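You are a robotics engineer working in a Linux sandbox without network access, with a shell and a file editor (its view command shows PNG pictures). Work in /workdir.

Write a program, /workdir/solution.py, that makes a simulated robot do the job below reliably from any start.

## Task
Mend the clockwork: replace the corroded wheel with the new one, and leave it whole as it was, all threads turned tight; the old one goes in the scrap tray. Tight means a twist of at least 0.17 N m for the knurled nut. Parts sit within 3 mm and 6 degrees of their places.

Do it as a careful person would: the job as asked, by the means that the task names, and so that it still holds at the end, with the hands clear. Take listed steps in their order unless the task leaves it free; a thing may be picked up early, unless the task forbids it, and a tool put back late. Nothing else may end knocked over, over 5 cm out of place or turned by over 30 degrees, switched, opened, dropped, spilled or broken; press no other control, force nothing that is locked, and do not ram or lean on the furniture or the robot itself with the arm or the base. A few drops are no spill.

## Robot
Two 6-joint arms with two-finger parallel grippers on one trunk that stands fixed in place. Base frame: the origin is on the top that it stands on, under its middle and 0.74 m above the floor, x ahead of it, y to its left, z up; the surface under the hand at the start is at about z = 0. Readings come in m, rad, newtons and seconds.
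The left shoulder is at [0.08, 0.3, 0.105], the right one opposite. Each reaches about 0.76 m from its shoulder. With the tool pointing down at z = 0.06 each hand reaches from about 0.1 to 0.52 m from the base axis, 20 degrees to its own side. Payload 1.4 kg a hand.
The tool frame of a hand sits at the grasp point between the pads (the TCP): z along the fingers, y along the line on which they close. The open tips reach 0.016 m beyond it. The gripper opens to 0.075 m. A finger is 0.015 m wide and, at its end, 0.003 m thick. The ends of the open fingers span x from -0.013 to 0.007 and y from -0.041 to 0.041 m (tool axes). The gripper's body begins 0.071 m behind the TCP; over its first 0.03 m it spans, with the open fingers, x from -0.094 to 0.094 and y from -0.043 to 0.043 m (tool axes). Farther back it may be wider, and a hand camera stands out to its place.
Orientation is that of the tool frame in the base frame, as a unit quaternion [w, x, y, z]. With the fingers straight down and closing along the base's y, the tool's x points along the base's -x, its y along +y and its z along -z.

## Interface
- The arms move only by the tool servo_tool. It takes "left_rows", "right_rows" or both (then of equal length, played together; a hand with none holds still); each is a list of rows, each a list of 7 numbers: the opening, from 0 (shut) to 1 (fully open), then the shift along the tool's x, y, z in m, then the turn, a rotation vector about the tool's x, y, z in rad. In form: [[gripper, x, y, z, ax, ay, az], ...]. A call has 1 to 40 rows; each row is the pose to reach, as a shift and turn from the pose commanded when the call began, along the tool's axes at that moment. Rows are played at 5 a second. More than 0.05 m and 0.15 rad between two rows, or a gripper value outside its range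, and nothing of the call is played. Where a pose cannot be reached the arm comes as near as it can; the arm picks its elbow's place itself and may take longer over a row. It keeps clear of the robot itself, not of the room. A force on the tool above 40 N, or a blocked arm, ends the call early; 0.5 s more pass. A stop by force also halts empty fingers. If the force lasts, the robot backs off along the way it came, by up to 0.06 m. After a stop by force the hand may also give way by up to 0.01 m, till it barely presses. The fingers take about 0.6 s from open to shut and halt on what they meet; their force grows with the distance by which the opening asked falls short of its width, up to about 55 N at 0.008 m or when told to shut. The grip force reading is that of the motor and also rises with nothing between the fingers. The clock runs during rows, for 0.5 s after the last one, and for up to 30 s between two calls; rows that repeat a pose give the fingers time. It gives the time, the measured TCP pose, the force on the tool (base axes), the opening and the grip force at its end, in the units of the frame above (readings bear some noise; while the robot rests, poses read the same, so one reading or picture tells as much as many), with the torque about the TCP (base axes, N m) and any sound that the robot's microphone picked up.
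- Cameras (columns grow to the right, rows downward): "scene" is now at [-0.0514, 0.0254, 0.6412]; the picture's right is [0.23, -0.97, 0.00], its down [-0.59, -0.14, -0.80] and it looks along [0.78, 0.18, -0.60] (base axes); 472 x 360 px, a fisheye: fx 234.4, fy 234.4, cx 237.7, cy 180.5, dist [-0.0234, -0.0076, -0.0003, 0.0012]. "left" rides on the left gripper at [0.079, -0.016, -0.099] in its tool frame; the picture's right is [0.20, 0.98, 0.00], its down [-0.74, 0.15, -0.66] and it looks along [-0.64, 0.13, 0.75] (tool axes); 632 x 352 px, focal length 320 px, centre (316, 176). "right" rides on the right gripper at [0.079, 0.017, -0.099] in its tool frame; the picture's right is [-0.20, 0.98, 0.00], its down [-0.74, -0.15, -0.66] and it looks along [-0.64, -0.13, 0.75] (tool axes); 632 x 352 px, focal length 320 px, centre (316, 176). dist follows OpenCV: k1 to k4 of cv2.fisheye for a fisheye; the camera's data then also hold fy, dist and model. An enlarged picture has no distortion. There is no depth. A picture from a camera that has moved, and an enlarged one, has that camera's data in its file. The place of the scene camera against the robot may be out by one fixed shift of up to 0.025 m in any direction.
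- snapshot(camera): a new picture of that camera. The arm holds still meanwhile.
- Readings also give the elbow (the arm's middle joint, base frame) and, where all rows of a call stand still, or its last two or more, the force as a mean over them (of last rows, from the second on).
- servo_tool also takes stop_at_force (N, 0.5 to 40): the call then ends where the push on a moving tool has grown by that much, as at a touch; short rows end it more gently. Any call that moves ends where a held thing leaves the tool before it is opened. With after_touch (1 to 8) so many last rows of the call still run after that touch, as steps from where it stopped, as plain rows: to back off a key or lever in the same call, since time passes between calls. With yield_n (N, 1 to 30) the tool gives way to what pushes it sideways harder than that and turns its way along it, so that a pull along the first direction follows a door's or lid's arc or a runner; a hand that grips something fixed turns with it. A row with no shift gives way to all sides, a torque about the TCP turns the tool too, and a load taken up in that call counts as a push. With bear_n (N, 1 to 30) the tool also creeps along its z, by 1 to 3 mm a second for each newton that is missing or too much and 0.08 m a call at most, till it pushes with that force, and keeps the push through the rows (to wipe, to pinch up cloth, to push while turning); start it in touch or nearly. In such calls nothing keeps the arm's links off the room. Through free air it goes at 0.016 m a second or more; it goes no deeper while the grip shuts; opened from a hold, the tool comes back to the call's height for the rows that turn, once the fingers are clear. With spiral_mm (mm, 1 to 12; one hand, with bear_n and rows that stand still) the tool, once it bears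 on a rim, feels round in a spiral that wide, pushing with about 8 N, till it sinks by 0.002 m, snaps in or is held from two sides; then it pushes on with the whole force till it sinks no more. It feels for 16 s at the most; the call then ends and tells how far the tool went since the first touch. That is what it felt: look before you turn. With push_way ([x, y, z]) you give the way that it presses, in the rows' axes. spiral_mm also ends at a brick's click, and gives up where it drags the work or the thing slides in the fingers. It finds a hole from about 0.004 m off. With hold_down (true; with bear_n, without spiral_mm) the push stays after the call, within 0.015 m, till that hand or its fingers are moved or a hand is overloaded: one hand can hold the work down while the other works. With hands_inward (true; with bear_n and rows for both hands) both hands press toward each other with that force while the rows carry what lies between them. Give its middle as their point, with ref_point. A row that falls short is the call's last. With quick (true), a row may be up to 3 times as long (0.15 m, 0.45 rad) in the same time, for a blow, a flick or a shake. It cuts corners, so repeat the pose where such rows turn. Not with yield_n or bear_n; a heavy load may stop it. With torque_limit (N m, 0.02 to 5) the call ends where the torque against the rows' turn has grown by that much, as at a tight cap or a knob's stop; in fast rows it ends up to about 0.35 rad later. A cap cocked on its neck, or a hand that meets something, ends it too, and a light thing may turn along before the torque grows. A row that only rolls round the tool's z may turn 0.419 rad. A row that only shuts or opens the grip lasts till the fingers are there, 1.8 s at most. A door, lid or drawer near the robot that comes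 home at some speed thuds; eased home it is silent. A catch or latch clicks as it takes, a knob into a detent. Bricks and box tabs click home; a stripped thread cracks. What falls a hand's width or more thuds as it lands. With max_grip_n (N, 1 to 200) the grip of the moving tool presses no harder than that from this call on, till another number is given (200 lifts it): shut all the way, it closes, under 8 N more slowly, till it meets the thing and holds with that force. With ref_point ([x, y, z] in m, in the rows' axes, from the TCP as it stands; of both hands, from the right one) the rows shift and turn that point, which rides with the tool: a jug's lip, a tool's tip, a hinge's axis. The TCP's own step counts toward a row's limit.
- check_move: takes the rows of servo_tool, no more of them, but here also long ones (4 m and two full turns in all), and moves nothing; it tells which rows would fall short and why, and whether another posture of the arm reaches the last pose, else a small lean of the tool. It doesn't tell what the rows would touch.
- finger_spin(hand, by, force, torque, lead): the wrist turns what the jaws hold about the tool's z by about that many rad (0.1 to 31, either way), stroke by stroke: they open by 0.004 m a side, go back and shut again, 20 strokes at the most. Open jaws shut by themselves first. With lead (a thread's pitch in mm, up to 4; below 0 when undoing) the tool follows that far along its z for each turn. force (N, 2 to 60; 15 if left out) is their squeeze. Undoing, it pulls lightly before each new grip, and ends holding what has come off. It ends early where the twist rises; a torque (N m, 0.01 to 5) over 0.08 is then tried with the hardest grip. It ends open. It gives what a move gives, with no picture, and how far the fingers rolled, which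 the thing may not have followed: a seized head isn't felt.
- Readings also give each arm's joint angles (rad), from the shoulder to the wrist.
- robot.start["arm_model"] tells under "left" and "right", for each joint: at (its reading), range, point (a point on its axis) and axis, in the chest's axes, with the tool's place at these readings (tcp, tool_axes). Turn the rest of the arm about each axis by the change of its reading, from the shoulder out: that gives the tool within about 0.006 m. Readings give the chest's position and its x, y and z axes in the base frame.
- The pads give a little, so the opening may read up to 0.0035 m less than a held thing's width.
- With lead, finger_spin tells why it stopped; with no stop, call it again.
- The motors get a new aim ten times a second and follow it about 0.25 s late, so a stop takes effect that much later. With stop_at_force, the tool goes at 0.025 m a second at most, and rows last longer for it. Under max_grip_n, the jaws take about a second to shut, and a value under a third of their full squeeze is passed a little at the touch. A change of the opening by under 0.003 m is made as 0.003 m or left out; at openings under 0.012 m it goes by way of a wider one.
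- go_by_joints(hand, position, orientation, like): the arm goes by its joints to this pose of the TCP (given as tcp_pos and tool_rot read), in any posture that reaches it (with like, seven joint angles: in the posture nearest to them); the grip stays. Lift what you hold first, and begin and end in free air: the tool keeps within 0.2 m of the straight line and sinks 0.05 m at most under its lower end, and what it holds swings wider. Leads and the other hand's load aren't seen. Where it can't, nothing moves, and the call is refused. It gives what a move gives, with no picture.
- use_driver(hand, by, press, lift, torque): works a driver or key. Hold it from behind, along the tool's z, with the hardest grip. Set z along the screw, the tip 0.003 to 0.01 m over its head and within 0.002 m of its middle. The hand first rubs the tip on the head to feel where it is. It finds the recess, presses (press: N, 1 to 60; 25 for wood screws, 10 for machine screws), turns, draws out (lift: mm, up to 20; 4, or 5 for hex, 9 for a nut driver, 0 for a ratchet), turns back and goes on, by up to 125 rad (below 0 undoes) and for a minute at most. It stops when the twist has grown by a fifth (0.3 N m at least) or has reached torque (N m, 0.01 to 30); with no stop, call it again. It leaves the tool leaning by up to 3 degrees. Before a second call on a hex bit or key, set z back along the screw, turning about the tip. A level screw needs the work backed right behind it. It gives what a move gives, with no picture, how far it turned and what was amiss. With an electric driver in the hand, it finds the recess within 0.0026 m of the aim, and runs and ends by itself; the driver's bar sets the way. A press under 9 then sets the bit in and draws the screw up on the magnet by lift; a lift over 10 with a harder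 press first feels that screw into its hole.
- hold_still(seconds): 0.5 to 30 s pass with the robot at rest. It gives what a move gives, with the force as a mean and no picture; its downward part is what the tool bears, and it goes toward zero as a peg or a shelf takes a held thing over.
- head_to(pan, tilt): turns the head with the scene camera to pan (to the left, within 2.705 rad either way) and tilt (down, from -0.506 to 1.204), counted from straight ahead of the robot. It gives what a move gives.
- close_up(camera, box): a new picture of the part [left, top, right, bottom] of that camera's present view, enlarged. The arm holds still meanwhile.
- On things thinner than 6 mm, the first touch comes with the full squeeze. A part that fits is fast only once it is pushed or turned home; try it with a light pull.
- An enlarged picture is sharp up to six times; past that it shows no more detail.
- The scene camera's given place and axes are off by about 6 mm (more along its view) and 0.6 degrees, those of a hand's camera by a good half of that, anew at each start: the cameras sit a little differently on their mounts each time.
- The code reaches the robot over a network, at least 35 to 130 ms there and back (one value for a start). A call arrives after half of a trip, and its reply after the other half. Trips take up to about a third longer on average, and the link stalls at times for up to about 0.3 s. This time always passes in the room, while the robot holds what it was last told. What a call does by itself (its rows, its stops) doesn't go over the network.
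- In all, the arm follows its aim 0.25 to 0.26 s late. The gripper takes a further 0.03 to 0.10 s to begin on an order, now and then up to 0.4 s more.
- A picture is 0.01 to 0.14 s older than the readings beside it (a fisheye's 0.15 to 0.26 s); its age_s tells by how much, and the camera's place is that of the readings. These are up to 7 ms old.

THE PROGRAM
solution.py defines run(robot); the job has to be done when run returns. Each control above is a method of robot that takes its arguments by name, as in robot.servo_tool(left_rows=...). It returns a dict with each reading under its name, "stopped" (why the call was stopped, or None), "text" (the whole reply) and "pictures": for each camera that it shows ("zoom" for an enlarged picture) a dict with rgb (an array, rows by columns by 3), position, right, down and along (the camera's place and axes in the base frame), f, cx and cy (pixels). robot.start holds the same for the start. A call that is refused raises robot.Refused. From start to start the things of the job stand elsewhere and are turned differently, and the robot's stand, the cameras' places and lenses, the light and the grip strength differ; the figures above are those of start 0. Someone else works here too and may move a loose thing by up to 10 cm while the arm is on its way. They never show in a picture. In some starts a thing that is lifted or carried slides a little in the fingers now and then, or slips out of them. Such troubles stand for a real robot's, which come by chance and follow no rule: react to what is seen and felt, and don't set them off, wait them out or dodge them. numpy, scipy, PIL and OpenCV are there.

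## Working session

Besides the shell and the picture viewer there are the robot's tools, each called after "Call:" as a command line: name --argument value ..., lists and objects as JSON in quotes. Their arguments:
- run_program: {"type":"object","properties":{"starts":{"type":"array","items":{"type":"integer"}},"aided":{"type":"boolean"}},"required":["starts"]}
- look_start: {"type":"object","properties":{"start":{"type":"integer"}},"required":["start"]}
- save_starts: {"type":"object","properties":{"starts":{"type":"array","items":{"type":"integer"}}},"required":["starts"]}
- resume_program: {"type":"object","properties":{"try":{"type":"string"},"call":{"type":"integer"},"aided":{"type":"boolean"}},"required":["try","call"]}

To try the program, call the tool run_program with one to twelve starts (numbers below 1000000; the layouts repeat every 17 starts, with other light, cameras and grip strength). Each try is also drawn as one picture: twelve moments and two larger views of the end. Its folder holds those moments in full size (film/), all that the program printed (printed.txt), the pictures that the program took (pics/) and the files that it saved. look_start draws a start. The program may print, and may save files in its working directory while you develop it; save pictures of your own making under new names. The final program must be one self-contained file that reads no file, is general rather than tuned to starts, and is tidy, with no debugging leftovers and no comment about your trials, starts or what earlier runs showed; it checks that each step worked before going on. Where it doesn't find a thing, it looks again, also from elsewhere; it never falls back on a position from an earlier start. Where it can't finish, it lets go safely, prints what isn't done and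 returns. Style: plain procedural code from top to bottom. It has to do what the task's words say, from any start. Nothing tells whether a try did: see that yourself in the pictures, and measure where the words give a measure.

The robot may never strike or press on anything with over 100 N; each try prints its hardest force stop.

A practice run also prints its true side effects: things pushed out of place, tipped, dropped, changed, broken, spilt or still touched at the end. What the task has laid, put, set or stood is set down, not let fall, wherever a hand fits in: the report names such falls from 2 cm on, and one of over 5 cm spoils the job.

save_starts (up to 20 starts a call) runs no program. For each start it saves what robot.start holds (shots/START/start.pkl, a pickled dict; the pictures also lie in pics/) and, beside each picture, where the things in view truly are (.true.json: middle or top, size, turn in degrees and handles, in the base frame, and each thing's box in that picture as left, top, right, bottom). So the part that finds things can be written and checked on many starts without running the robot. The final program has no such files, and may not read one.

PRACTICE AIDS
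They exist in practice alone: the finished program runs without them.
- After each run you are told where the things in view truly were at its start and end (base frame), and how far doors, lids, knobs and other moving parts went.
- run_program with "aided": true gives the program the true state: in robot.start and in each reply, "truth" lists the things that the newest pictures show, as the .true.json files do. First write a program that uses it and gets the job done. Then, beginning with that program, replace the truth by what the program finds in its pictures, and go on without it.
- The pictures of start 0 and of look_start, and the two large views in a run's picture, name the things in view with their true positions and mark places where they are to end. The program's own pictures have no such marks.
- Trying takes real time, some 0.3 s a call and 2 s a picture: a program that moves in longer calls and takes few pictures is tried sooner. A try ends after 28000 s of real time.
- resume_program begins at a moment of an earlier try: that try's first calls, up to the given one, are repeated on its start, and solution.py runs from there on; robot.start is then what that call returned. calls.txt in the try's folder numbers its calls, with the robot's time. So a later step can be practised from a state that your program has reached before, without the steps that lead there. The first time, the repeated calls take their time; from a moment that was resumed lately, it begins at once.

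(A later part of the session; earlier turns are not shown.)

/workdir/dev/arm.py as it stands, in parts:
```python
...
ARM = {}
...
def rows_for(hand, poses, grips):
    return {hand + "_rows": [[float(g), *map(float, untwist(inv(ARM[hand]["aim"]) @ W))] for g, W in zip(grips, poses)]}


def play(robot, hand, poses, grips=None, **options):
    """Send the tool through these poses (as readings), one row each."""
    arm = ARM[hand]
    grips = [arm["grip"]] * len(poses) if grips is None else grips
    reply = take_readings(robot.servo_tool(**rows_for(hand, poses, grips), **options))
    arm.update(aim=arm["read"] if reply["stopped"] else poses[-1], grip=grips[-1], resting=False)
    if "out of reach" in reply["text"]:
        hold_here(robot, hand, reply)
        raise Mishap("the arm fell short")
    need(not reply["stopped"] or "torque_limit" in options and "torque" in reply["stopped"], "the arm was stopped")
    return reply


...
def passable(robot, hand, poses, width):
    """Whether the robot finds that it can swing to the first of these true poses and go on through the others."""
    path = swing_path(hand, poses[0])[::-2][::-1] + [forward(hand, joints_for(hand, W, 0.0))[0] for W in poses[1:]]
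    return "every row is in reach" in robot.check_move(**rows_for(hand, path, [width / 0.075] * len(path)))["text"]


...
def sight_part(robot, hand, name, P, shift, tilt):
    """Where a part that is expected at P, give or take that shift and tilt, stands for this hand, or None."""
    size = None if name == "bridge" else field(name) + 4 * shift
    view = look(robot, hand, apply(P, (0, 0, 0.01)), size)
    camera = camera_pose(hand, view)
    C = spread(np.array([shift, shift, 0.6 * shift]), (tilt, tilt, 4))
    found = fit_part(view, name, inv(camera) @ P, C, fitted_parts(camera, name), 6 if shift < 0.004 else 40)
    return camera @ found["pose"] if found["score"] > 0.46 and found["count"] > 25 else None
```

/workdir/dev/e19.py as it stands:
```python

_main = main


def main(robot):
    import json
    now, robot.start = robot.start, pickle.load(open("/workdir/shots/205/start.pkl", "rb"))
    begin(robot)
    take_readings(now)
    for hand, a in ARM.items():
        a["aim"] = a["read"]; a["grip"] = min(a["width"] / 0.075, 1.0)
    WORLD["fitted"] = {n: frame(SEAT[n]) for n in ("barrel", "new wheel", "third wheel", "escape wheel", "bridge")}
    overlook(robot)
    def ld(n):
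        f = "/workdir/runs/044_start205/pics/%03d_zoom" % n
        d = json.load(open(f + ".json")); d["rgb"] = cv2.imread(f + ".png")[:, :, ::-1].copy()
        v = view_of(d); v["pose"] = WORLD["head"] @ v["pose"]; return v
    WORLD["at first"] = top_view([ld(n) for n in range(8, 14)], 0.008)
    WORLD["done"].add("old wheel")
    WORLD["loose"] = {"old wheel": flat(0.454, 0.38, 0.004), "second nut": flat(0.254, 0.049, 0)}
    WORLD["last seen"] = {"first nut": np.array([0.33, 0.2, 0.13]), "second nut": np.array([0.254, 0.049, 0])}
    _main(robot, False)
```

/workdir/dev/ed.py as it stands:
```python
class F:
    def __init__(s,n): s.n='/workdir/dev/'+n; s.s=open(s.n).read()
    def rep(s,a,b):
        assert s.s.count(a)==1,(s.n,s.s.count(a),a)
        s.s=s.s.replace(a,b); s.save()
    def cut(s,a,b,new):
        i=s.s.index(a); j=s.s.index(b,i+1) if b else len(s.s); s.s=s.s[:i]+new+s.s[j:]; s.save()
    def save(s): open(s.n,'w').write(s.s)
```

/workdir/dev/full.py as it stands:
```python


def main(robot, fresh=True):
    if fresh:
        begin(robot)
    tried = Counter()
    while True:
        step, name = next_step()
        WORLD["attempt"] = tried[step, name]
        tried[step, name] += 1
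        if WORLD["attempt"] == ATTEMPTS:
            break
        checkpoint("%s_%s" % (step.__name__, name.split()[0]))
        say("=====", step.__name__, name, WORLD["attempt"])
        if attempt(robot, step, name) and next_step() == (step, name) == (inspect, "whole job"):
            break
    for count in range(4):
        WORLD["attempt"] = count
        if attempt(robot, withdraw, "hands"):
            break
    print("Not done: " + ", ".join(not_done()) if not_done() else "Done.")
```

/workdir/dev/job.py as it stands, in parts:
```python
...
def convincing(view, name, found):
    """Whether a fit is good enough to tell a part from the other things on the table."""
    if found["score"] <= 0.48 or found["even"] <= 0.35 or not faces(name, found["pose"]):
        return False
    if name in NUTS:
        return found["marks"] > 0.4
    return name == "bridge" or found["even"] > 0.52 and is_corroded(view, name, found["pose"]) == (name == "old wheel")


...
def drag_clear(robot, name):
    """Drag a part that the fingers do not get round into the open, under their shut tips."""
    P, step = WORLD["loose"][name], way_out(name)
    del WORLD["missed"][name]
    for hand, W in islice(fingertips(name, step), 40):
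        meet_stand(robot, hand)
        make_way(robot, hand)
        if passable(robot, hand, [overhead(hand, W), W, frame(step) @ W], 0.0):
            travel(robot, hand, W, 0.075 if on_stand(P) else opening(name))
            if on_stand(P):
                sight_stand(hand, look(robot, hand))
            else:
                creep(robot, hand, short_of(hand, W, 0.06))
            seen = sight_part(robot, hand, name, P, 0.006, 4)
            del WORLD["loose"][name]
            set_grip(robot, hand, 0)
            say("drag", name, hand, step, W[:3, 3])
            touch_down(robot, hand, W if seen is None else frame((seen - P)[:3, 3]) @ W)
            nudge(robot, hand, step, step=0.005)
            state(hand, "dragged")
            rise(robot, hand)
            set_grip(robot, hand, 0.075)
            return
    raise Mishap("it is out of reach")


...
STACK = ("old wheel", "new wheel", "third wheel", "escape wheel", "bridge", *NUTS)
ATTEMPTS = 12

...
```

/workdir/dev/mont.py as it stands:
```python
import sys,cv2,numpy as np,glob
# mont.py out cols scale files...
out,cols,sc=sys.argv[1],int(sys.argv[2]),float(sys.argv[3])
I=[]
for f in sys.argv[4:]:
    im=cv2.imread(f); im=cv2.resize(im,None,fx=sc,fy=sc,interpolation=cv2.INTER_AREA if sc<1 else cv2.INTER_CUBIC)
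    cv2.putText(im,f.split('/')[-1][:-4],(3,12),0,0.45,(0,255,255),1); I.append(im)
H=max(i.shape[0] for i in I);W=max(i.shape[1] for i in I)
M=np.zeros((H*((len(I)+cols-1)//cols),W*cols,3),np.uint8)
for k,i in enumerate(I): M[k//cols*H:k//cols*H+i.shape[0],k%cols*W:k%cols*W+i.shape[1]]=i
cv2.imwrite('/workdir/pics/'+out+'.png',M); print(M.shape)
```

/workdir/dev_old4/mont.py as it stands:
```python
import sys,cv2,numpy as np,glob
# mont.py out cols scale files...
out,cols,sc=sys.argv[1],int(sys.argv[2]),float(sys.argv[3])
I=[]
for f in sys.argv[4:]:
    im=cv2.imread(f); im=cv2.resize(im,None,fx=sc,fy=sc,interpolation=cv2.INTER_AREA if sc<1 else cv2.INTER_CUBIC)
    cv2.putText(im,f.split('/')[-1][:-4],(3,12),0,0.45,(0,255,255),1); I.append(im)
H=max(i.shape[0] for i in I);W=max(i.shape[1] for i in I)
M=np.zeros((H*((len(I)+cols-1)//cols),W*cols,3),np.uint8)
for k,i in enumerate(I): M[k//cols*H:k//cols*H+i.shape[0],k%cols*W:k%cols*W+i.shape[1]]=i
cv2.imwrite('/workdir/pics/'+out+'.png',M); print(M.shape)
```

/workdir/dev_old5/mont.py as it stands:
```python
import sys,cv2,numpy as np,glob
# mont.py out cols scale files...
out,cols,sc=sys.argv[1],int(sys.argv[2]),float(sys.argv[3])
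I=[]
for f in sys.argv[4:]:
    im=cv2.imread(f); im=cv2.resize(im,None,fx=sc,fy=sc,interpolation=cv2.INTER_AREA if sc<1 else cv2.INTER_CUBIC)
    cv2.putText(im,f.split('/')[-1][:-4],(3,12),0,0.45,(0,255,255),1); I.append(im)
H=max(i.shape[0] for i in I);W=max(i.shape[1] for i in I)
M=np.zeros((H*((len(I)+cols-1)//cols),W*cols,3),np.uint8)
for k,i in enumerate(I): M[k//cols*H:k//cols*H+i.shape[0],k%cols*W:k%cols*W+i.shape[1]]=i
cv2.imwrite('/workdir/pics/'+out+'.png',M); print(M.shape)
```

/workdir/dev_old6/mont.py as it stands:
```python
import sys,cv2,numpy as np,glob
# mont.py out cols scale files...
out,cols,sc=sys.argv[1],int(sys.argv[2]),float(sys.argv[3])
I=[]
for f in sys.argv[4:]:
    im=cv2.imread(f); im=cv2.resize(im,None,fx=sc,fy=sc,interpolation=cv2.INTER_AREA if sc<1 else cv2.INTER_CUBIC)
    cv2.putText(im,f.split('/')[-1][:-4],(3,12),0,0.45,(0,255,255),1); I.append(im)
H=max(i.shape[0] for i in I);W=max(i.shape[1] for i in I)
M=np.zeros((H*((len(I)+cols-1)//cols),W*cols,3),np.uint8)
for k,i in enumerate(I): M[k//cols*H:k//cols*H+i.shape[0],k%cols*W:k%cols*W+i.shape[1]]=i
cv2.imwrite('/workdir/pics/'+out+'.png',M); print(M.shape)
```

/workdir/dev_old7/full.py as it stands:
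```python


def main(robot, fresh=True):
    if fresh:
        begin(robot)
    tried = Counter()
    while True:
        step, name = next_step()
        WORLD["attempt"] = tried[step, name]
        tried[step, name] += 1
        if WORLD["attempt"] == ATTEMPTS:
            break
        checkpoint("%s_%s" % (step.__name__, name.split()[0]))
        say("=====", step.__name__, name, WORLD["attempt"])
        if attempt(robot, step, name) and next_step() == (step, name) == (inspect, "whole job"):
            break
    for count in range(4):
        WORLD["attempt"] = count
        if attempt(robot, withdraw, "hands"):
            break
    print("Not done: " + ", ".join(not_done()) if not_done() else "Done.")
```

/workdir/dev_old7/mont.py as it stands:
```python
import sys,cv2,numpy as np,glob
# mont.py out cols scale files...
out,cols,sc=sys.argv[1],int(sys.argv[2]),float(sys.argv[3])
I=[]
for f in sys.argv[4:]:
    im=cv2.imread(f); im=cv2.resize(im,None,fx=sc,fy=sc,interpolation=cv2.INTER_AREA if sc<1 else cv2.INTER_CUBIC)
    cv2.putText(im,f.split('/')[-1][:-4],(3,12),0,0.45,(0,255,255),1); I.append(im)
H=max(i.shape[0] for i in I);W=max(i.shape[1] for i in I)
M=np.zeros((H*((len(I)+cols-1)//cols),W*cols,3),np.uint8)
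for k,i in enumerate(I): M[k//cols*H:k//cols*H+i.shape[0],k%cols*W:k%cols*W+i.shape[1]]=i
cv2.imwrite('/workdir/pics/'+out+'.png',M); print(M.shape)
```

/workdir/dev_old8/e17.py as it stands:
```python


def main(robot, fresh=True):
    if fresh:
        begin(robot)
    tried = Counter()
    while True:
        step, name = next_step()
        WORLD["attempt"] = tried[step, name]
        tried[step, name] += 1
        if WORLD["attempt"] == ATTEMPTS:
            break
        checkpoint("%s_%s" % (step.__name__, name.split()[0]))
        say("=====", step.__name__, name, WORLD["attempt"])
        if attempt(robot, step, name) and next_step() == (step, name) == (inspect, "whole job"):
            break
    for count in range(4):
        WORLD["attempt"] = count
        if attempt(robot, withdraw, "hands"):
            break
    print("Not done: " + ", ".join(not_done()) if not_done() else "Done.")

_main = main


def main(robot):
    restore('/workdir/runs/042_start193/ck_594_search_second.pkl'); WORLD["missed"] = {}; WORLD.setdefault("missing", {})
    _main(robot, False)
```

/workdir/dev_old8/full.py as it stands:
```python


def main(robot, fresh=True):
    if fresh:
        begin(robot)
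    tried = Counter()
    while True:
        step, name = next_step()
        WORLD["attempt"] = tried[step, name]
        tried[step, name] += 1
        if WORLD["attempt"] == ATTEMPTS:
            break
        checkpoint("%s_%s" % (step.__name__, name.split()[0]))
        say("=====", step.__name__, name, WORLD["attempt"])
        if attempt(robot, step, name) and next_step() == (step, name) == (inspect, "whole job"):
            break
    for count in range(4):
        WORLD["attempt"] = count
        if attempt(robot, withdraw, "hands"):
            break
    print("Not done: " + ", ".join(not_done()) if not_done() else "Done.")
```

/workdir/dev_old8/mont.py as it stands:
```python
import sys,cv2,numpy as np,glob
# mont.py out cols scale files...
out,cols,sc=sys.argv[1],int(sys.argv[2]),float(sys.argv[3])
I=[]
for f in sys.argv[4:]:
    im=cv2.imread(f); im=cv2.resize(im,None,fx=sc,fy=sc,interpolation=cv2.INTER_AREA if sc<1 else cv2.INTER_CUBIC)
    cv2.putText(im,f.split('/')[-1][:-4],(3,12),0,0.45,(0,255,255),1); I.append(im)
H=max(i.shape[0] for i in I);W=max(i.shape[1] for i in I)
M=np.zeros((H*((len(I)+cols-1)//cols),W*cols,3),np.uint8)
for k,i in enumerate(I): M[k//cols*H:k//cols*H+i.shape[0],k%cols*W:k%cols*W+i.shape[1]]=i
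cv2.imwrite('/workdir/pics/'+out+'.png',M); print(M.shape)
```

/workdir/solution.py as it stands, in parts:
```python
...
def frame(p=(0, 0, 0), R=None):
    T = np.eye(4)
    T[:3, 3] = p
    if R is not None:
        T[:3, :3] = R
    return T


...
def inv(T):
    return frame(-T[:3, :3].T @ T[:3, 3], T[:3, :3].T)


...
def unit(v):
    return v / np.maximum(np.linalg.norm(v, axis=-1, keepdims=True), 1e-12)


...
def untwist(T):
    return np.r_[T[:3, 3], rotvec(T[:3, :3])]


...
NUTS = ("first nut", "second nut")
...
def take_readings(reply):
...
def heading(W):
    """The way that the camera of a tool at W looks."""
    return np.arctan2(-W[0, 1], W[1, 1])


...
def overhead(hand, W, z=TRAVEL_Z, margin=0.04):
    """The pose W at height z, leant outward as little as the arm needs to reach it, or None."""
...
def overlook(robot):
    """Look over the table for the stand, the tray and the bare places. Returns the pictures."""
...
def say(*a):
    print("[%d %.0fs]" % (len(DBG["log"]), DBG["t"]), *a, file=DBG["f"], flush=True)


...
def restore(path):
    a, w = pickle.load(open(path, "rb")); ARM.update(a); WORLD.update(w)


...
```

```bash
cd /workdir; grep -n "check_move" runs/047_start205/trace.txt | awk -F'[][]' '{split($2,a," "); if (a[1]>=181 && a[1]<=226) print $3}' | sed 's/short by.*//' | sort | uniq -c | sort -rn | head; python3 dev/mont.py m 2 0.8 runs/047_start205/v004.jpg runs/047_start205/v005.jpg runs/047_start205/v006.jpg runs/047_start205/v044.jpg; ls runs/047_start205/ck*
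```

```text
     13  check_move left hand would fall short: row 10, 11, 12 (row 10: the arm would meet the robot's body; 
      5  check_move left hand would fall short: row 8, 9, 10, 11, 12 (row 8: joint 6 at its end (1 is at the shoulder); 
      4  check_move right hand would fall short: row 8, 9, 10, 11, 12, 13 (row 8: joint 6 at its end (1 is at the shoulder); 
      3  check_move left hand would fall short: row 9, 11, 12 (row 9: joint 6 at its end (1 is at the shoulder); 
      3  check_move left hand would fall short: row 8, 9, 10, 11, 12 (row 8: joint 4, 6 at its end (1 is at the shoulder); 
      3  check_move left hand would fall short: row 7, 8, 9, 10, 11, 12 (row 7: joint 4, 6 at its end (1 is at the shoulder); 
      2  check_move right hand would fall short: row 8, 9, 10, 11, 12 (row 8: joint 6 at its end (1 is at the shoulder); 
      2  check_move left hand would fall short: row 9, 11 (row 9: joint 6 at its end (1 is at the shoulder); 
      2  check_move left hand would fall short: row 9, 10, 11, 12 (row 9: joint 6 at its end (1 is at the shoulder); 
      2  check_move left hand would fall short: row 10, 11 (row 10: the arm would meet the robot's body; 
(564, 1012, 3)
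runs/047_start205/ck_11_search_first.pkl
runs/047_start205/ck_141_search_first.pkl
runs/047_start205/ck_180_put_back_first.pkl
runs/047_start205/ck_186_drag_clear_first.pkl
runs/047_start205/ck_226_put_back_first.pkl
runs/047_start205/ck_231_put_back_first.pkl
runs/047_start205/ck_236_drag_clear_first.pkl
runs/047_start205/ck_276_put_back_first.pkl
runs/047_start205/ck_281_put_back_first.pkl
runs/047_start205/ck_286_drag_clear_first.pkl
runs/047_start205/ck_29_park_first.pkl
runs/047_start205/ck_326_put_back_first.pkl
runs/047_start205/ck_331_put_back_first.pkl
runs/047_start205/ck_336_drag_clear_first.pkl
runs/047_start205/ck_38_search_first.pkl
runs/047_start205/ck_89_search_first.pkl
```

View /workdir/pics/m.png

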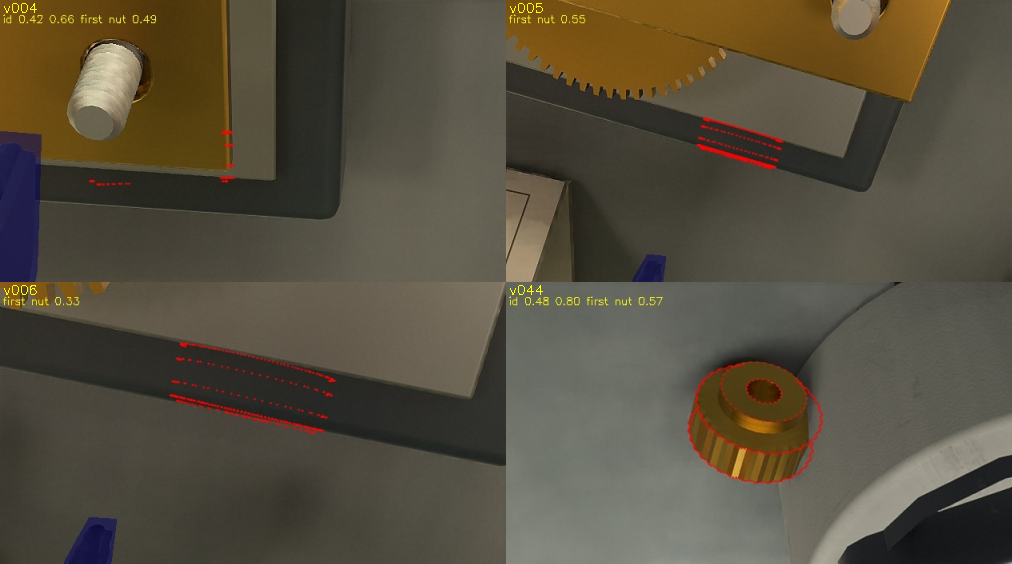

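```bash
cd /workdir/dev; python3 - <<'E'
from ed import F
F('arm.py').rep('''    return "every row is in reach" in robot.check_move(**rows_for(hand, path, [width / 0.075] * len(path)))["text"]
''','''    rows = np.array(rows_for(hand, path, [width / 0.075] * len(path)))
    for before, turn in zip(rows[:, 4:], rows[1:, 4:]):
        if np.linalg.norm(turn - before) > np.pi:
            turn -= 2 * np.pi * unit(turn)
    return "every row is in reach" in robot.check_move(**{hand + "_rows": rows.tolist()})["text"]
''')
F('arm.py').rep('''    return {hand + "_rows": [[float(g), *map(float, untwist(inv(ARM[hand]["aim"]) @ W))] for g, W in zip(grips, poses)]}
''','''    return [[float(g), *map(float, untwist(inv(ARM[hand]["aim"]) @ W))] for g, W in zip(grips, poses)]
''')
F('arm.py').rep('robot.servo_tool(**rows_for(hand, poses, grips), **options)','robot.servo_tool(**{hand + "_rows": rows_for(hand, poses, grips)}, **options)')
F('arm.py').rep('''    return camera @ found["pose"] if found["score"] > 0.46 and found["count"] > 25 else None
''','''    shows = found["score"] > 0.46 and found["count"] > 25 and (name not in NUTS or found["even"] > 0.25)
    return camera @ found["pose"] if shows else None
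''')
F('job.py').rep('''        return found["marks"] > 0.4
''','''        return found["marks"] > 0.4 and found["count"] > 100
''')
F('job.py').rep('''        if passable(robot, hand, [overhead(hand, W), W, frame(step) @ W], 0.0):
''','''        say("try tips", hand, W[:3, 3], W[:3, 2], "heading %.2f" % heading(W), ARM[hand]["error"])
        if passable(robot, hand, [overhead(hand, W), W, frame(step) @ W], 0.0):
''')
E
grep -n "rows_for" *.py | grep -v "^e1\|^t_" ; ./rs /workdir/runs/047_start205/ck_186_drag_clear_first.pkl; sed -i 's/^ATTEMPTS = 12/ATTEMPTS = 8/' ../solution.py
```

```text
arm.py:129:def rows_for(hand, poses, grips):
arm.py:137:    reply = take_readings(robot.servo_tool(**{hand + "_rows": rows_for(hand, poses, grips)}, **options))
arm.py:187:    rows = np.array(rows_for(hand, path, [width / 0.075] * len(path)))
```

Call:
resume_program --try "047_start205" --call 186

```text
start 205: the program ran to its end; ended at 303 s after 200 calls; force stops 0; side effects: none; picture: runs/048_start205/film.png
truly, at the start (base frame, m): movement stand middle [0.367, 0.141, 0.048], turned -86.0 degrees; spring barrel middle [0.377, 0.181, 0.043], turned -86.0 degrees; third wheel middle [0.375, 0.118, 0.059], turned -86.0 degrees; escape wheel middle [0.361, 0.087, 0.066], turned -86.0 degrees; new wheel middle [0.198, -0.023, 0.013], turned 52.0 degrees; dial bridge middle [0.367, 0.141, 0.09], turned -86.0 degrees; knurled nut middle [0.362, 0.229, 0.091], turned -86.0 degrees; knurled nut middle [0.373, 0.053, 0.091], turned -86.0 degrees; corroded wheel middle [0.355, 0.149, 0.052], turned -86.0 degrees; movement scrap top [0.445, 0.38, 0.004], turned -90.0 degrees; scrap tray middle [0.445, 0.38, 0.011], turned -90.0 degrees; lens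 board middle [0.35, -0.41, 0.037], turned 0.0 degrees; card carrier middle [0.44, -0.41, 0.029], turned 0.0 degrees; peg board middle [0.33, -0.175, 0.012], turned -90.0 degrees; eye hood middle [0.249, -0.41, 0.031], turned 0.0 degrees; dinner candle middle [0.45, 0.55, 0.038], turned -90.0 degrees
truly, at the end (base frame, m): movement stand middle [0.367, 0.141, 0.048], turned -86.0 degrees; spring barrel middle [0.377, 0.181, 0.043], turned -86.0 degrees; third wheel middle [0.235, 0.226, 0.013], turned -39.0 degrees; escape wheel middle [0.264, 0.102, 0.013], turned -61.0 degrees; new wheel middle [0.198, -0.023, 0.013], turned 52.0 degrees; dial bridge middle [0.293, 0.389, 0.008], turned -127.0 degrees; knurled nut middle [0.253, 0.166, 0.007], turned -25.0 degrees; knurled nut middle [0.256, 0.058, 0.007], turned 140.0 degrees; dividing fin middle [0.24, -0.55, 0.03], turned -90.0 degrees; eye hood middle [0.249, -0.41, 0.031], turned 0.0 degrees; peg board middle [0.33, -0.175, 0.012], turned -90.0 degrees; lens board middle [0.35, -0.41, 0.037], turned 0.0 degrees; card carrier middle [0.44, -0.41, 0.029], turned 0.0 degrees; leaflet middle [0.581, -0.027, 0.133], turned -82.0 degrees
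first nut: it is out of reach
first nut: it is out of reach
first nut: it is out of reach
first nut: it is out of reach
first nut: it is out of reach
first nut: it is out of reach
first nut: it is out of reach
first nut: it is out of reach
first nut: it is out of reach
first nut: it is out of reach
first nut: it is out of reach
first nut: it is out of reach
Not done: first nut, second nut
```

```bash
cd /workdir; wc -l runs/047_start205/calls.txt; sed -n '564,574p' runs/047_start205/calls.txt; grep -A1 "try tips" runs/048_start205/trace.txt | grep -v "^--" | head -24 | cut -c1-250
```

```text
762 runs/047_start205/calls.txt
564 776.1 s servo_tool
565 776.2 s close_up
566 783.9 s close_up
567 792.9 s servo_tool
568 793.0 s check_move
569 793.1 s check_move
570 793.3 s check_move
571 793.4 s check_move
572 793.6 s check_move
573 793.8 s check_move
574 794.0 s check_move
[10 0s] try tips left [0.037  0.046  0.0378] [-0.3408 -0.5903 -0.7317] heading -2.09 [-0.0034  0.0062  0.0033  0.0597 -0.0103  0.017   0.0077 -0.0075  0.0007]
[11 0s] check_move left hand would fall short: row 4, 5, 6, 7, 8, 9, 10, 11, 12 (row 4: the arm would meet the robot's body; short by 0.08 m and 0.401 rad; no clear posture reaches the last pose from here)
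[11 0s] try tips left [0.0341 0.0473 0.0378] [-0.1764 -0.6584 -0.7317] heading -1.83 [-0.0034  0.0062  0.0033  0.0597 -0.0103  0.017   0.0077 -0.0075  0.0007]
[12 0s] check_move left hand would fall short: row 3, 4, 5, 6, 7, 8, 9, 10, 11, 12 (row 3: the arm would meet the robot's body; short by 0.007 m and 0.035 rad; no clear posture reaches the last pose from here)
[12 0s] try tips left [0.0396 0.0441 0.0378] [-0.482  -0.482  -0.7317] heading -2.36 [-0.0034  0.0062  0.0033  0.0597 -0.0103  0.017   0.0077 -0.0075  0.0007]
[13 0s] check_move left hand would fall short: row 4, 5, 6, 7, 8, 9, 10, 11, 12 (row 4: the arm would meet the robot's body; short by 0.075 m and 0.401 rad; no clear posture reaches the last pose from here)
[13 0s] try tips left [0.0416 0.0415 0.0378] [-0.5903 -0.3408 -0.7317] heading -2.62 [-0.0034  0.0062  0.0033  0.0597 -0.0103  0.017   0.0077 -0.0075  0.0007]
[14 0s] check_move left hand would fall short: row 4, 5, 6, 7, 8, 9, 10, 11, 12 (row 4: the arm would meet the robot's body; short by 0.069 m and 0.401 rad; no clear posture reaches the last pose from here)
[14 0s] try tips left [0.0362 0.0446 0.0395] [-0.2823 -0.489  -0.8253] heading -2.09 [-0.0034  0.0062  0.0033  0.0597 -0.0103  0.017   0.0077 -0.0075  0.0007]
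[15 0s] check_move left hand would fall short: row 3, 4, 5, 6, 7, 8, 9, 10, 11, 12 (row 3: the arm would meet the robot's body; short by 0.003 m and 0.017 rad; no clear posture reaches the last pose from here)
[15 0s] try tips left [0.0309 0.0477 0.0378] [-0.     -0.6816 -0.7317] heading -1.57 [-0.0034  0.0062  0.0033  0.0597 -0.0103  0.017   0.0077 -0.0075  0.0007]
[16 0s] check_move left hand would fall short: row 3, 4, 5, 6, 7, 8, 9, 10, 11, 12 (row 3: the arm would meet the robot's body; short by 0.013 m and 0.052 rad; no clear posture reaches the last pose from here)
[16 0s] try tips left [0.0384 0.0429 0.0395] [-0.3993 -0.3993 -0.8253] heading -2.36 [-0.0034  0.0062  0.0033  0.0597 -0.0103  0.017   0.0077 -0.0075  0.0007]
[17 0s] check_move left hand would fall short: row 4, 5, 6, 7, 8, 9, 10, 11, 12 (row 4: the arm would meet the robot's body; short by 0.078 m and 0.419 rad; no clear posture reaches the last pose from here)
[17 0s] try tips left [0.0428 0.0385 0.0378] [-0.6584 -0.1764 -0.7317] heading -2.88 [-0.0034  0.0062  0.0033  0.0597 -0.0103  0.017   0.0077 -0.0075  0.0007]
[18 0s] check_move left hand would fall short: row 4, 5, 6, 7, 8, 9, 10, 11, 12 (row 4: the arm would meet the robot's body; short by 0.055 m and 0.349 rad; no clear posture reaches the last pose from here)
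[18 0s] try tips left [0.0336 0.0457 0.0395] [-0.1461 -0.5454 -0.8253] heading -1.83 [-0.0034  0.0062  0.0033  0.0597 -0.0103  0.017   0.0077 -0.0075  0.0007]
[19 0s] check_move left hand would fall short: row 3, 4, 5, 6, 7, 8, 9, 10, 11, 12 (row 3: the arm would meet the robot's body; short by 0.007 m and 0.035 rad; no clear posture reaches the last pose from here)
[19 0s] try tips left [0.0401 0.0407 0.0395] [-0.489  -0.2823 -0.8253] heading -2.62 [-0.0034  0.0062  0.0033  0.0597 -0.0103  0.017   0.0077 -0.0075  0.0007]
[20 0s] check_move left hand would fall short: row 4, 5, 6, 7, 8, 9, 10, 11, 12 (row 4: the arm would meet the robot's body; short by 0.073 m and 0.419 rad; no clear posture reaches the last pose from here)
[20 0s] try tips left [0.0309 0.046  0.0395] [-0.     -0.5646 -0.8253] heading -1.57 [-0.0034  0.0062  0.0033  0.0597 -0.0103  0.017   0.0077 -0.0075  0.0007]
[21 0s] check_move left hand would fall short: row 3, 4, 5, 6, 7, 8, 9, 10, 11, 12 (row 3: the arm would meet the robot's body; short by 0.01 m and 0.035 rad; no clear posture reaches the last pose from here)
[21 0s] try tips left [0.0277 0.0473 0.0378] [ 0.1764 -0.6584 -0.7317] heading -1.31 [-0.0034  0.0062  0.0033  0.0597 -0.0103  0.017   0.0077 -0.0075  0.0007]
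[22 0s] check_move left hand would fall short: row 3, 4, 5, 6, 7, 8, 9, 10, 11, 12 (row 3: the arm would meet the robot's body; short by 0.016 m and 0.07 rad; no clear posture reaches the last pose from here)
```

```bash
cd /workdir/dev; cat > e20.py <<'E'

_main = main


def main(robot):
    restore('/workdir/runs/047_start205/ck_186_drag_clear_first.pkl')
    take_readings(robot.start)
    for hand, a in ARM.items():
        a["aim"] = a["read"]; a["grip"] = min(a["width"] / 0.075, 1.0); a["resting"] = False
    overlook(robot)
    _main(robot, False)
E
cat full.py e20.py > e17.py; ./mk e17.py; sed -i 's/^ATTEMPTS = 12/ATTEMPTS = 8/' ../solution.py
```

```text
(no output)
```

Call:
resume_program --try "044_start205" --call 386

```text
start 205: the program ran to its end; ended at 465 s after 251 calls; force stops 0; side effects: movement nut0 is still touched; picture: runs/049_start205/film.png
truly, at the start (base frame, m): movement stand middle [0.367, 0.141, 0.048], turned -86.0 degrees; spring barrel middle [0.377, 0.181, 0.043], turned -86.0 degrees; third wheel middle [0.375, 0.118, 0.059], turned -86.0 degrees; escape wheel middle [0.361, 0.087, 0.066], turned -86.0 degrees; new wheel middle [0.198, -0.023, 0.013], turned 52.0 degrees; dial bridge middle [0.367, 0.141, 0.09], turned -86.0 degrees; knurled nut middle [0.362, 0.229, 0.091], turned -86.0 degrees; knurled nut middle [0.373, 0.053, 0.091], turned -86.0 degrees; corroded wheel middle [0.355, 0.149, 0.052], turned -86.0 degrees; movement scrap top [0.445, 0.38, 0.004], turned -90.0 degrees; scrap tray middle [0.445, 0.38, 0.011], turned -90.0 degrees; lens board middle [0.35, -0.41, 0.037], turned 0.0 degrees; card carrier middle [0.44, -0.41, 0.029], turned 0.0 degrees; peg board middle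 [0.33, -0.175, 0.012], turned -90.0 degrees; eye hood middle [0.249, -0.41, 0.031], turned 0.0 degrees; dinner candle middle [0.45, 0.55, 0.038], turned -90.0 degrees
truly, at the end (base frame, m): movement stand middle [0.367, 0.141, 0.048], turned -86.0 degrees; spring barrel middle [0.377, 0.181, 0.043], turned -86.0 degrees; third wheel middle [0.375, 0.118, 0.059], turned -76.0 degrees; escape wheel middle [0.362, 0.087, 0.066], turned 40.0 degrees; new wheel middle [0.355, 0.149, 0.052], turned 94.0 degrees; dial bridge middle [0.367, 0.141, 0.09], turned -86.0 degrees; knurled nut middle [0.256, 0.058, 0.007], turned 140.0 degrees; corroded wheel middle [0.447, 0.387, 0.017], turned -48.0 degrees; movement scrap top [0.445, 0.38, 0.004], turned -90.0 degrees; dividing fin middle [0.24, -0.55, 0.03], turned -90.0 degrees; eye hood middle [0.249, -0.41, 0.031], turned 0.0 degrees; drip pan middle [0.24, 0.561, 0.005], turned -90.0 degrees; drip pan middle [0.24, 0.643, 0.005], turned -90.0 degrees; short candle cup middle [0.34, 0.565, 0.018], turned -90.0 degrees; lens board middle [0.35, -0.41, 0.037], turned 0.0 degrees; drip pan middle [0.24, 0.725, 0.005], turned -90.0 degrees
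first nut: it is out of reach
first nut: it is out of reach
first nut: it is out of reach
first nut: it is out of reach
first nut: it is out of reach
first nut: it is out of reach
first nut: it is out of reach
first nut: it is out of reach
first nut: it is out of reach
first nut: it is out of reach
first nut: it is out of reach
first nut: it is out of reach
first nut: it is out of reach
Not done: first nut, second nut
```

```bash
cd /workdir; R=$(ls -d runs/* | tail -1); echo $R; grep -v "audit\|head stand" $R/trace.txt | cut -c1-200 | sed 's/\[-0.0034.*//' | head -70
```

```text
runs/049_start205
[11 426s] ===== drag_clear first nut 0
[11 426s] try tips left [0.037  0.046  0.0378] [-0.3408 -0.5903 -0.7317] heading -2.09 
[12 426s] check_move left hand would fall short: row 11, 12 (row 11: the arm would meet the robot's body; short by 0.02 m and 0.0 rad; no clear posture reaches the last pose from here; it does with th
[12 426s] try tips left [0.0341 0.0473 0.0378] [-0.1764 -0.6584 -0.7317] heading -1.83 
[13 426s] check_move left hand would fall short: row 11, 12 (row 11: the arm would meet the robot's body; short by 0.053 m and 0.0 rad; no clear posture reaches the last pose from here; it does with t
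[13 426s] try tips left [0.0396 0.0441 0.0378] [-0.482  -0.482  -0.7317] heading -2.36 
[14 426s] check_move left hand would fall short: row 11, 12 (row 11: the arm would meet the robot's body; short by 0.021 m and 0.0 rad; another posture of the arm reaches the last pose)
[14 426s] try tips left [0.0416 0.0415 0.0378] [-0.5903 -0.3408 -0.7317] heading -2.62 
[15 426s] check_move left hand would fall short: row 11, 12 (row 11: the arm would meet the robot's body; short by 0.025 m and 0.0 rad; another posture of the arm reaches the last pose)
[15 426s] try tips left [0.0362 0.0446 0.0395] [-0.2823 -0.489  -0.8253] heading -2.09 
[16 426s] check_move left hand would fall short: row 11 (row 11: the arm would meet the robot's body; short by 0.054 m and 0.0 rad; another posture of the arm reaches the last pose)
[16 426s] try tips left [0.0309 0.0477 0.0378] [-0.     -0.6816 -0.7317] heading -1.57 
[17 426s] check_move left hand would fall short: row 11, 12 (row 11: the arm would meet the robot's body; short by 0.056 m and 0.0 rad; another posture of the arm reaches the last pose)
[17 426s] try tips left [0.0384 0.0429 0.0395] [-0.3993 -0.3993 -0.8253] heading -2.36 
[18 426s] check_move left hand would fall short: row 11, 12 (row 11: the arm would meet the robot's body; short by 0.021 m and 0.0 rad; another posture of the arm reaches the last pose)
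[18 426s] try tips left [0.0428 0.0385 0.0378] [-0.6584 -0.1764 -0.7317] heading -2.88 
[19 426s] check_move left hand would fall short: row 11, 12 (row 11: the arm would meet the robot's body; short by 0.048 m and 0.0 rad; another posture of the arm reaches the last pose)
[19 426s] try tips left [0.0336 0.0457 0.0395] [-0.1461 -0.5454 -0.8253] heading -1.83 
[20 426s] check_move left hand would fall short: row 11 (row 11: the arm would meet the robot's body; short by 0.061 m and 0.0 rad; another posture of the arm reaches the last pose)
[20 426s] try tips left [0.0401 0.0407 0.0395] [-0.489  -0.2823 -0.8253] heading -2.62 
[21 426s] check_move left hand would fall short: row 11, 12 (row 11: the arm would meet the robot's body; short by 0.038 m and 0.0 rad; another posture of the arm reaches the last pose)
[21 426s] try tips left [0.0309 0.046  0.0395] [-0.     -0.5646 -0.8253] heading -1.57 
[22 426s] check_move left hand would fall short: row 11, 12 (row 11: the arm would meet the robot's body; short by 0.059 m and 0.0 rad; another posture of the arm reaches the last pose)
[22 426s] try tips left [0.0277 0.0473 0.0378] [ 0.1764 -0.6584 -0.7317] heading -1.31 
[23 426s] check_move left hand would fall short: row 11, 12 (row 11: the arm would meet the robot's body; short by 0.06 m and 0.0 rad; another posture of the arm reaches the last pose)
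[23 426s] try tips left [0.0412 0.0381 0.0395] [-0.5454 -0.1461 -0.8253] heading -2.88 
[24 426s] check_move left hand would fall short: row 11, 12 (row 11: the arm would meet the robot's body; short by 0.059 m and 0.0 rad; no clear posture reaches the last pose from here)
[24 426s] try tips left [0.0432 0.0353 0.0378] [-0.6816  0.     -0.7317] heading 3.14 
[25 426s] check_move left hand would fall short: row 11, 12 (row 11: the arm would meet the robot's body; short by 0.068 m and 0.0 rad; no clear posture reaches the last pose from here)
[25 426s] try tips left [0.0352 0.0429 0.041 ] [-0.2175 -0.3767 -0.9004] heading -2.09 
[26 426s] check_move left hand would fall short: row 10, 11, 12 (row 10: the arm would meet the robot's body; short by 0.003 m and 0.017 rad; another posture of the arm reaches the last pose)
[26 426s] try tips left [0.0371 0.0415 0.041 ] [-0.3076 -0.3076 -0.9004] heading -2.36 
[27 426s] check_move left hand would fall short: row 11 (row 11: the arm would meet the robot's body; short by 0.083 m and 0.0 rad; another posture of the arm reaches the last pose)
[27 426s] try tips right [0.0432 0.0353 0.0378] [-0.6816  0.     -0.7317] heading 3.14 [ 0.0006  0.0003  0.0074  0.0069 -0.0202 -0.008  -0.004  -0.0093 -0.0002]
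[28 426s] check_move right hand would fall short: row 12, 13 (row 12: the arm would meet the robot's body; short by 0.029 m and 0.035 rad; no clear posture reaches the last pose from here; it does wit
[28 426s] try tips left [0.0331 0.0438 0.041 ] [-0.1126 -0.4201 -0.9004] heading -1.83 
[29 426s] check_move left hand would fall short: row 11, 12 (row 11: the arm would meet the robot's body; short by 0.09 m and 0.0 rad; another posture of the arm reaches the last pose)
[29 426s] try tips left [0.0384 0.0397 0.041 ] [-0.3767 -0.2175 -0.9004] heading -2.62 
[30 426s] check_move left hand would fall short: row 11, 12 (row 11: the arm would meet the robot's body; short by 0.057 m and 0.0 rad; no clear posture reaches the last pose from here; it does with t
[30 426s] try tips left [0.0281 0.0457 0.0395] [ 0.1461 -0.5454 -0.8253] heading -1.31 
[31 426s] check_move left hand would fall short: row 11, 12 (row 11: the arm would meet the robot's body; short by 0.063 m and 0.0 rad; another posture of the arm reaches the last pose)
[31 426s] try tips left [0.0415 0.0353 0.0395] [-0.5646  0.     -0.8253] heading 3.14 
[32 426s] check_move left hand would fall short: row 11, 12 (row 11: the arm would meet the robot's body; short by 0.069 m and 0.0 rad; no clear posture reaches the last pose from here)
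[32 426s] try tips left [0.0309 0.0441 0.041 ] [-0.     -0.435  -0.9004] heading -1.57 
[33 426s] check_move left hand would fall short: row 11, 12 (row 11: the arm would meet the robot's body; short by 0.069 m and 0.0 rad; no clear posture reaches the last pose from here; it does with t
[33 426s] try tips left [0.0247 0.046  0.0378] [ 0.3408 -0.5903 -0.7317] heading -1.05 
[34 426s] check_move left hand would fall short: row 11, 12 (row 11: the arm would meet the robot's body; short by 0.065 m and 0.0 rad; no clear posture reaches the last pose from here; it does with t
[34 426s] try tips right [0.0428 0.0321 0.0378] [-0.6584  0.1764 -0.7317] heading 2.88 [ 0.0006  0.0003  0.0074  0.0069 -0.0202 -0.008  -0.004  -0.0093 -0.0002]
[35 426s] check_move right hand would fall short: row 12, 13 (row 12: the arm would meet the robot's body; short by 0.067 m and 0.0 rad; no clear posture reaches the last pose from here)
[35 426s] try tips right [0.0415 0.0353 0.0395] [-0.5646  0.     -0.8253] heading 3.14 [ 0.0006  0.0003  0.0074  0.0069 -0.0202 -0.008  -0.004  -0.0093 -0.0002]
[36 426s] check_move right hand would fall short: row 12, 13 (row 12: the arm would meet the robot's body; short by 0.042 m and 0.0 rad; no clear posture reaches the last pose from here; it does with 
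[36 426s] try tips left [0.0393 0.0376 0.041 ] [-0.4201 -0.1126 -0.9004] heading -2.88 
[37 426s] check_move left hand would fall short: row 11, 12 (row 11: the arm would meet the robot's body; short by 0.079 m and 0.0 rad; no clear posture reaches the last pose from here)
[37 426s] try tips left [0.0255 0.0446 0.0395] [ 0.2823 -0.489  -0.8253] heading -1.05 
[38 426s] check_move left hand would fall short: row 11, 12 (row 11: the arm would meet the robot's body; short by 0.068 m and 0.0 rad; no clear posture reaches the last pose from here; it does with t
[38 426s] try tips left [0.0286 0.0438 0.041 ] [ 0.1126 -0.4201 -0.9004] heading -1.31 
[39 426s] check_move left hand would fall short: row 11, 12 (row 11: the arm would meet the robot's body; short by 0.067 m and 0.0 rad; no clear posture reaches the last pose from here; it does with t
[39 426s] try tips right [0.0412 0.0326 0.0395] [-0.5454  0.1461 -0.8253] heading 2.88 [ 0.0006  0.0003  0.0074  0.0069 -0.0202 -0.008  -0.004  -0.0093 -0.0002]
[40 426s] check_move right hand would fall short: row 12, 13 (row 12: the arm would meet the robot's body; short by 0.066 m and 0.0 rad; no clear posture reaches the last pose from here)
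[40 426s] try tips right [0.0393 0.0376 0.041 ] [-0.4201 -0.1126 -0.9004] heading -2.88 [ 0.0006  0.0003  0.0074  0.0069 -0.0202 -0.008  -0.004  -0.0093 -0.0002]
[41 426s] check_move right hand would fall short: row 13, 14 (row 13: the arm would meet the robot's body; short by 0.028 m and 0.035 rad; no clear posture reaches the last pose from here; it does wit
[41 426s] try tips left [0.0342 0.0411 0.0421] [-0.1478 -0.2559 -0.9553] heading -2.09 
[42 426s] check_move left hand would fall short: row 10, 11, 12 (row 10: the arm would meet the robot's body; short by 0.014 m and 0.052 rad; no clear posture reaches the last pose from here; it does 
[42 426s] try tips left [0.0396 0.0353 0.041 ] [-0.435   0.     -0.9004] heading 3.14 
[43 426s] check_move left hand would fall short: row 11, 12 (row 11: the arm would meet the robot's body; short by 0.096 m and 0.0 rad; no clear posture reaches the last pose from here)
[43 426s] try tips left [0.0356 0.04   0.0421] [-0.209  -0.209  -0.9553] heading -2.36 
[44 426s] check_move left hand would fall short: row 10, 11, 12 (row 10: the arm would meet the robot's body; short by 0.02 m and 0.087 rad; no clear posture reaches the last pose from here; it does w
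[44 426s] try tips left [0.0326 0.0417 0.0421] [-0.0765 -0.2855 -0.9553] heading -1.83 
[45 426s] check_move left hand would fall short: row 11, 12 (row 11: the arm would meet the robot's body; short by 0.097 m and 0.0 rad; no clear posture reaches the last pose from here; it does with t
[45 426s] try tips right [0.0416 0.0291 0.0378] [-0.5903  0.3408 -0.7317] heading 2.62 [ 0.0006  0.0003  0.0074  0.0069 -0.0202 -0.008  -0.004  -0.0093 -0.0002]
```

```bash
cd /workdir/dev; cat full.py e19.py > e17.py; ./mk e17.py; sed -i 's/^ATTEMPTS = 12/ATTEMPTS = 8/' ../solution.py
```

```text
(no output)
```

Call:
resume_program --try "044_start205" --call 386

```text
start 205: the program ran to its end; ended at 744 s after 325 calls; force stops 0; side effects: none; picture: runs/050_start205/film.png
truly, at the start (base frame, m): movement stand middle [0.367, 0.141, 0.048], turned -86.0 degrees; spring barrel middle [0.377, 0.181, 0.043], turned -86.0 degrees; third wheel middle [0.375, 0.118, 0.059], turned -86.0 degrees; escape wheel middle [0.361, 0.087, 0.066], turned -86.0 degrees; new wheel middle [0.198, -0.023, 0.013], turned 52.0 degrees; dial bridge middle [0.367, 0.141, 0.09], turned -86.0 degrees; knurled nut middle [0.362, 0.229, 0.091], turned -86.0 degrees; knurled nut middle [0.373, 0.053, 0.091], turned -86.0 degrees; corroded wheel middle [0.355, 0.149, 0.052], turned -86.0 degrees; movement scrap top [0.445, 0.38, 0.004], turned -90.0 degrees; scrap tray middle [0.445, 0.38, 0.011], turned -90.0 degrees; lens board middle [0.35, -0.41, 0.037], turned 0.0 degrees; card carrier middle [0.44, -0.41, 0.029], turned 0.0 degrees; peg board middle [0.33, -0.175, 0.012], turned -90.0 degrees; eye hood middle [0.249, -0.41, 0.031], turned 0.0 degrees; dinner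 candle middle [0.45, 0.55, 0.038], turned -90.0 degrees
truly, at the end (base frame, m): movement stand middle [0.367, 0.141, 0.048], turned -86.0 degrees; spring barrel middle [0.377, 0.181, 0.043], turned -86.0 degrees; third wheel middle [0.375, 0.118, 0.059], turned -76.0 degrees; escape wheel middle [0.362, 0.087, 0.066], turned 40.0 degrees; new wheel middle [0.355, 0.149, 0.052], turned 94.0 degrees; dial bridge middle [0.367, 0.141, 0.09], turned -86.0 degrees; knurled nut middle [0.04, 0.042, 0.012], turned -126.0 degrees; knurled nut middle [0.256, 0.058, 0.007], turned 140.0 degrees; corroded wheel middle [0.447, 0.387, 0.017], turned -48.0 degrees; movement scrap top [0.445, 0.38, 0.004], turned -90.0 degrees; dividing fin middle [0.24, -0.55, 0.03], turned -90.0 degrees; eye hood middle [0.249, -0.41, 0.031], turned 0.0 degrees; short candle cup middle [0.34, 0.565, 0.018], turned -90.0 degrees; lens board middle [0.35, -0.41, 0.037], turned 0.0 degrees; dinner candle middle [0.45, 0.55, 0.038], turned -90.0 degrees; card carrier middle [0.44, -0.41, 0.029], turned 0.0 degrees
first nut: it is nowhere to be seen
first nut: it is nowhere to be seen
first nut: it is out of reach
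first nut: it is out of reach
first nut: it is out of reach
first nut: it is out of reach
first nut: it is out of reach
first nut: it is out of reach
first nut: it is out of reach
first nut: it is out of reach
first nut: it is out of reach
first nut: it is out of reach
first nut: it is out of reach
first nut: it is out of reach
Not done: first nut, second nut
```

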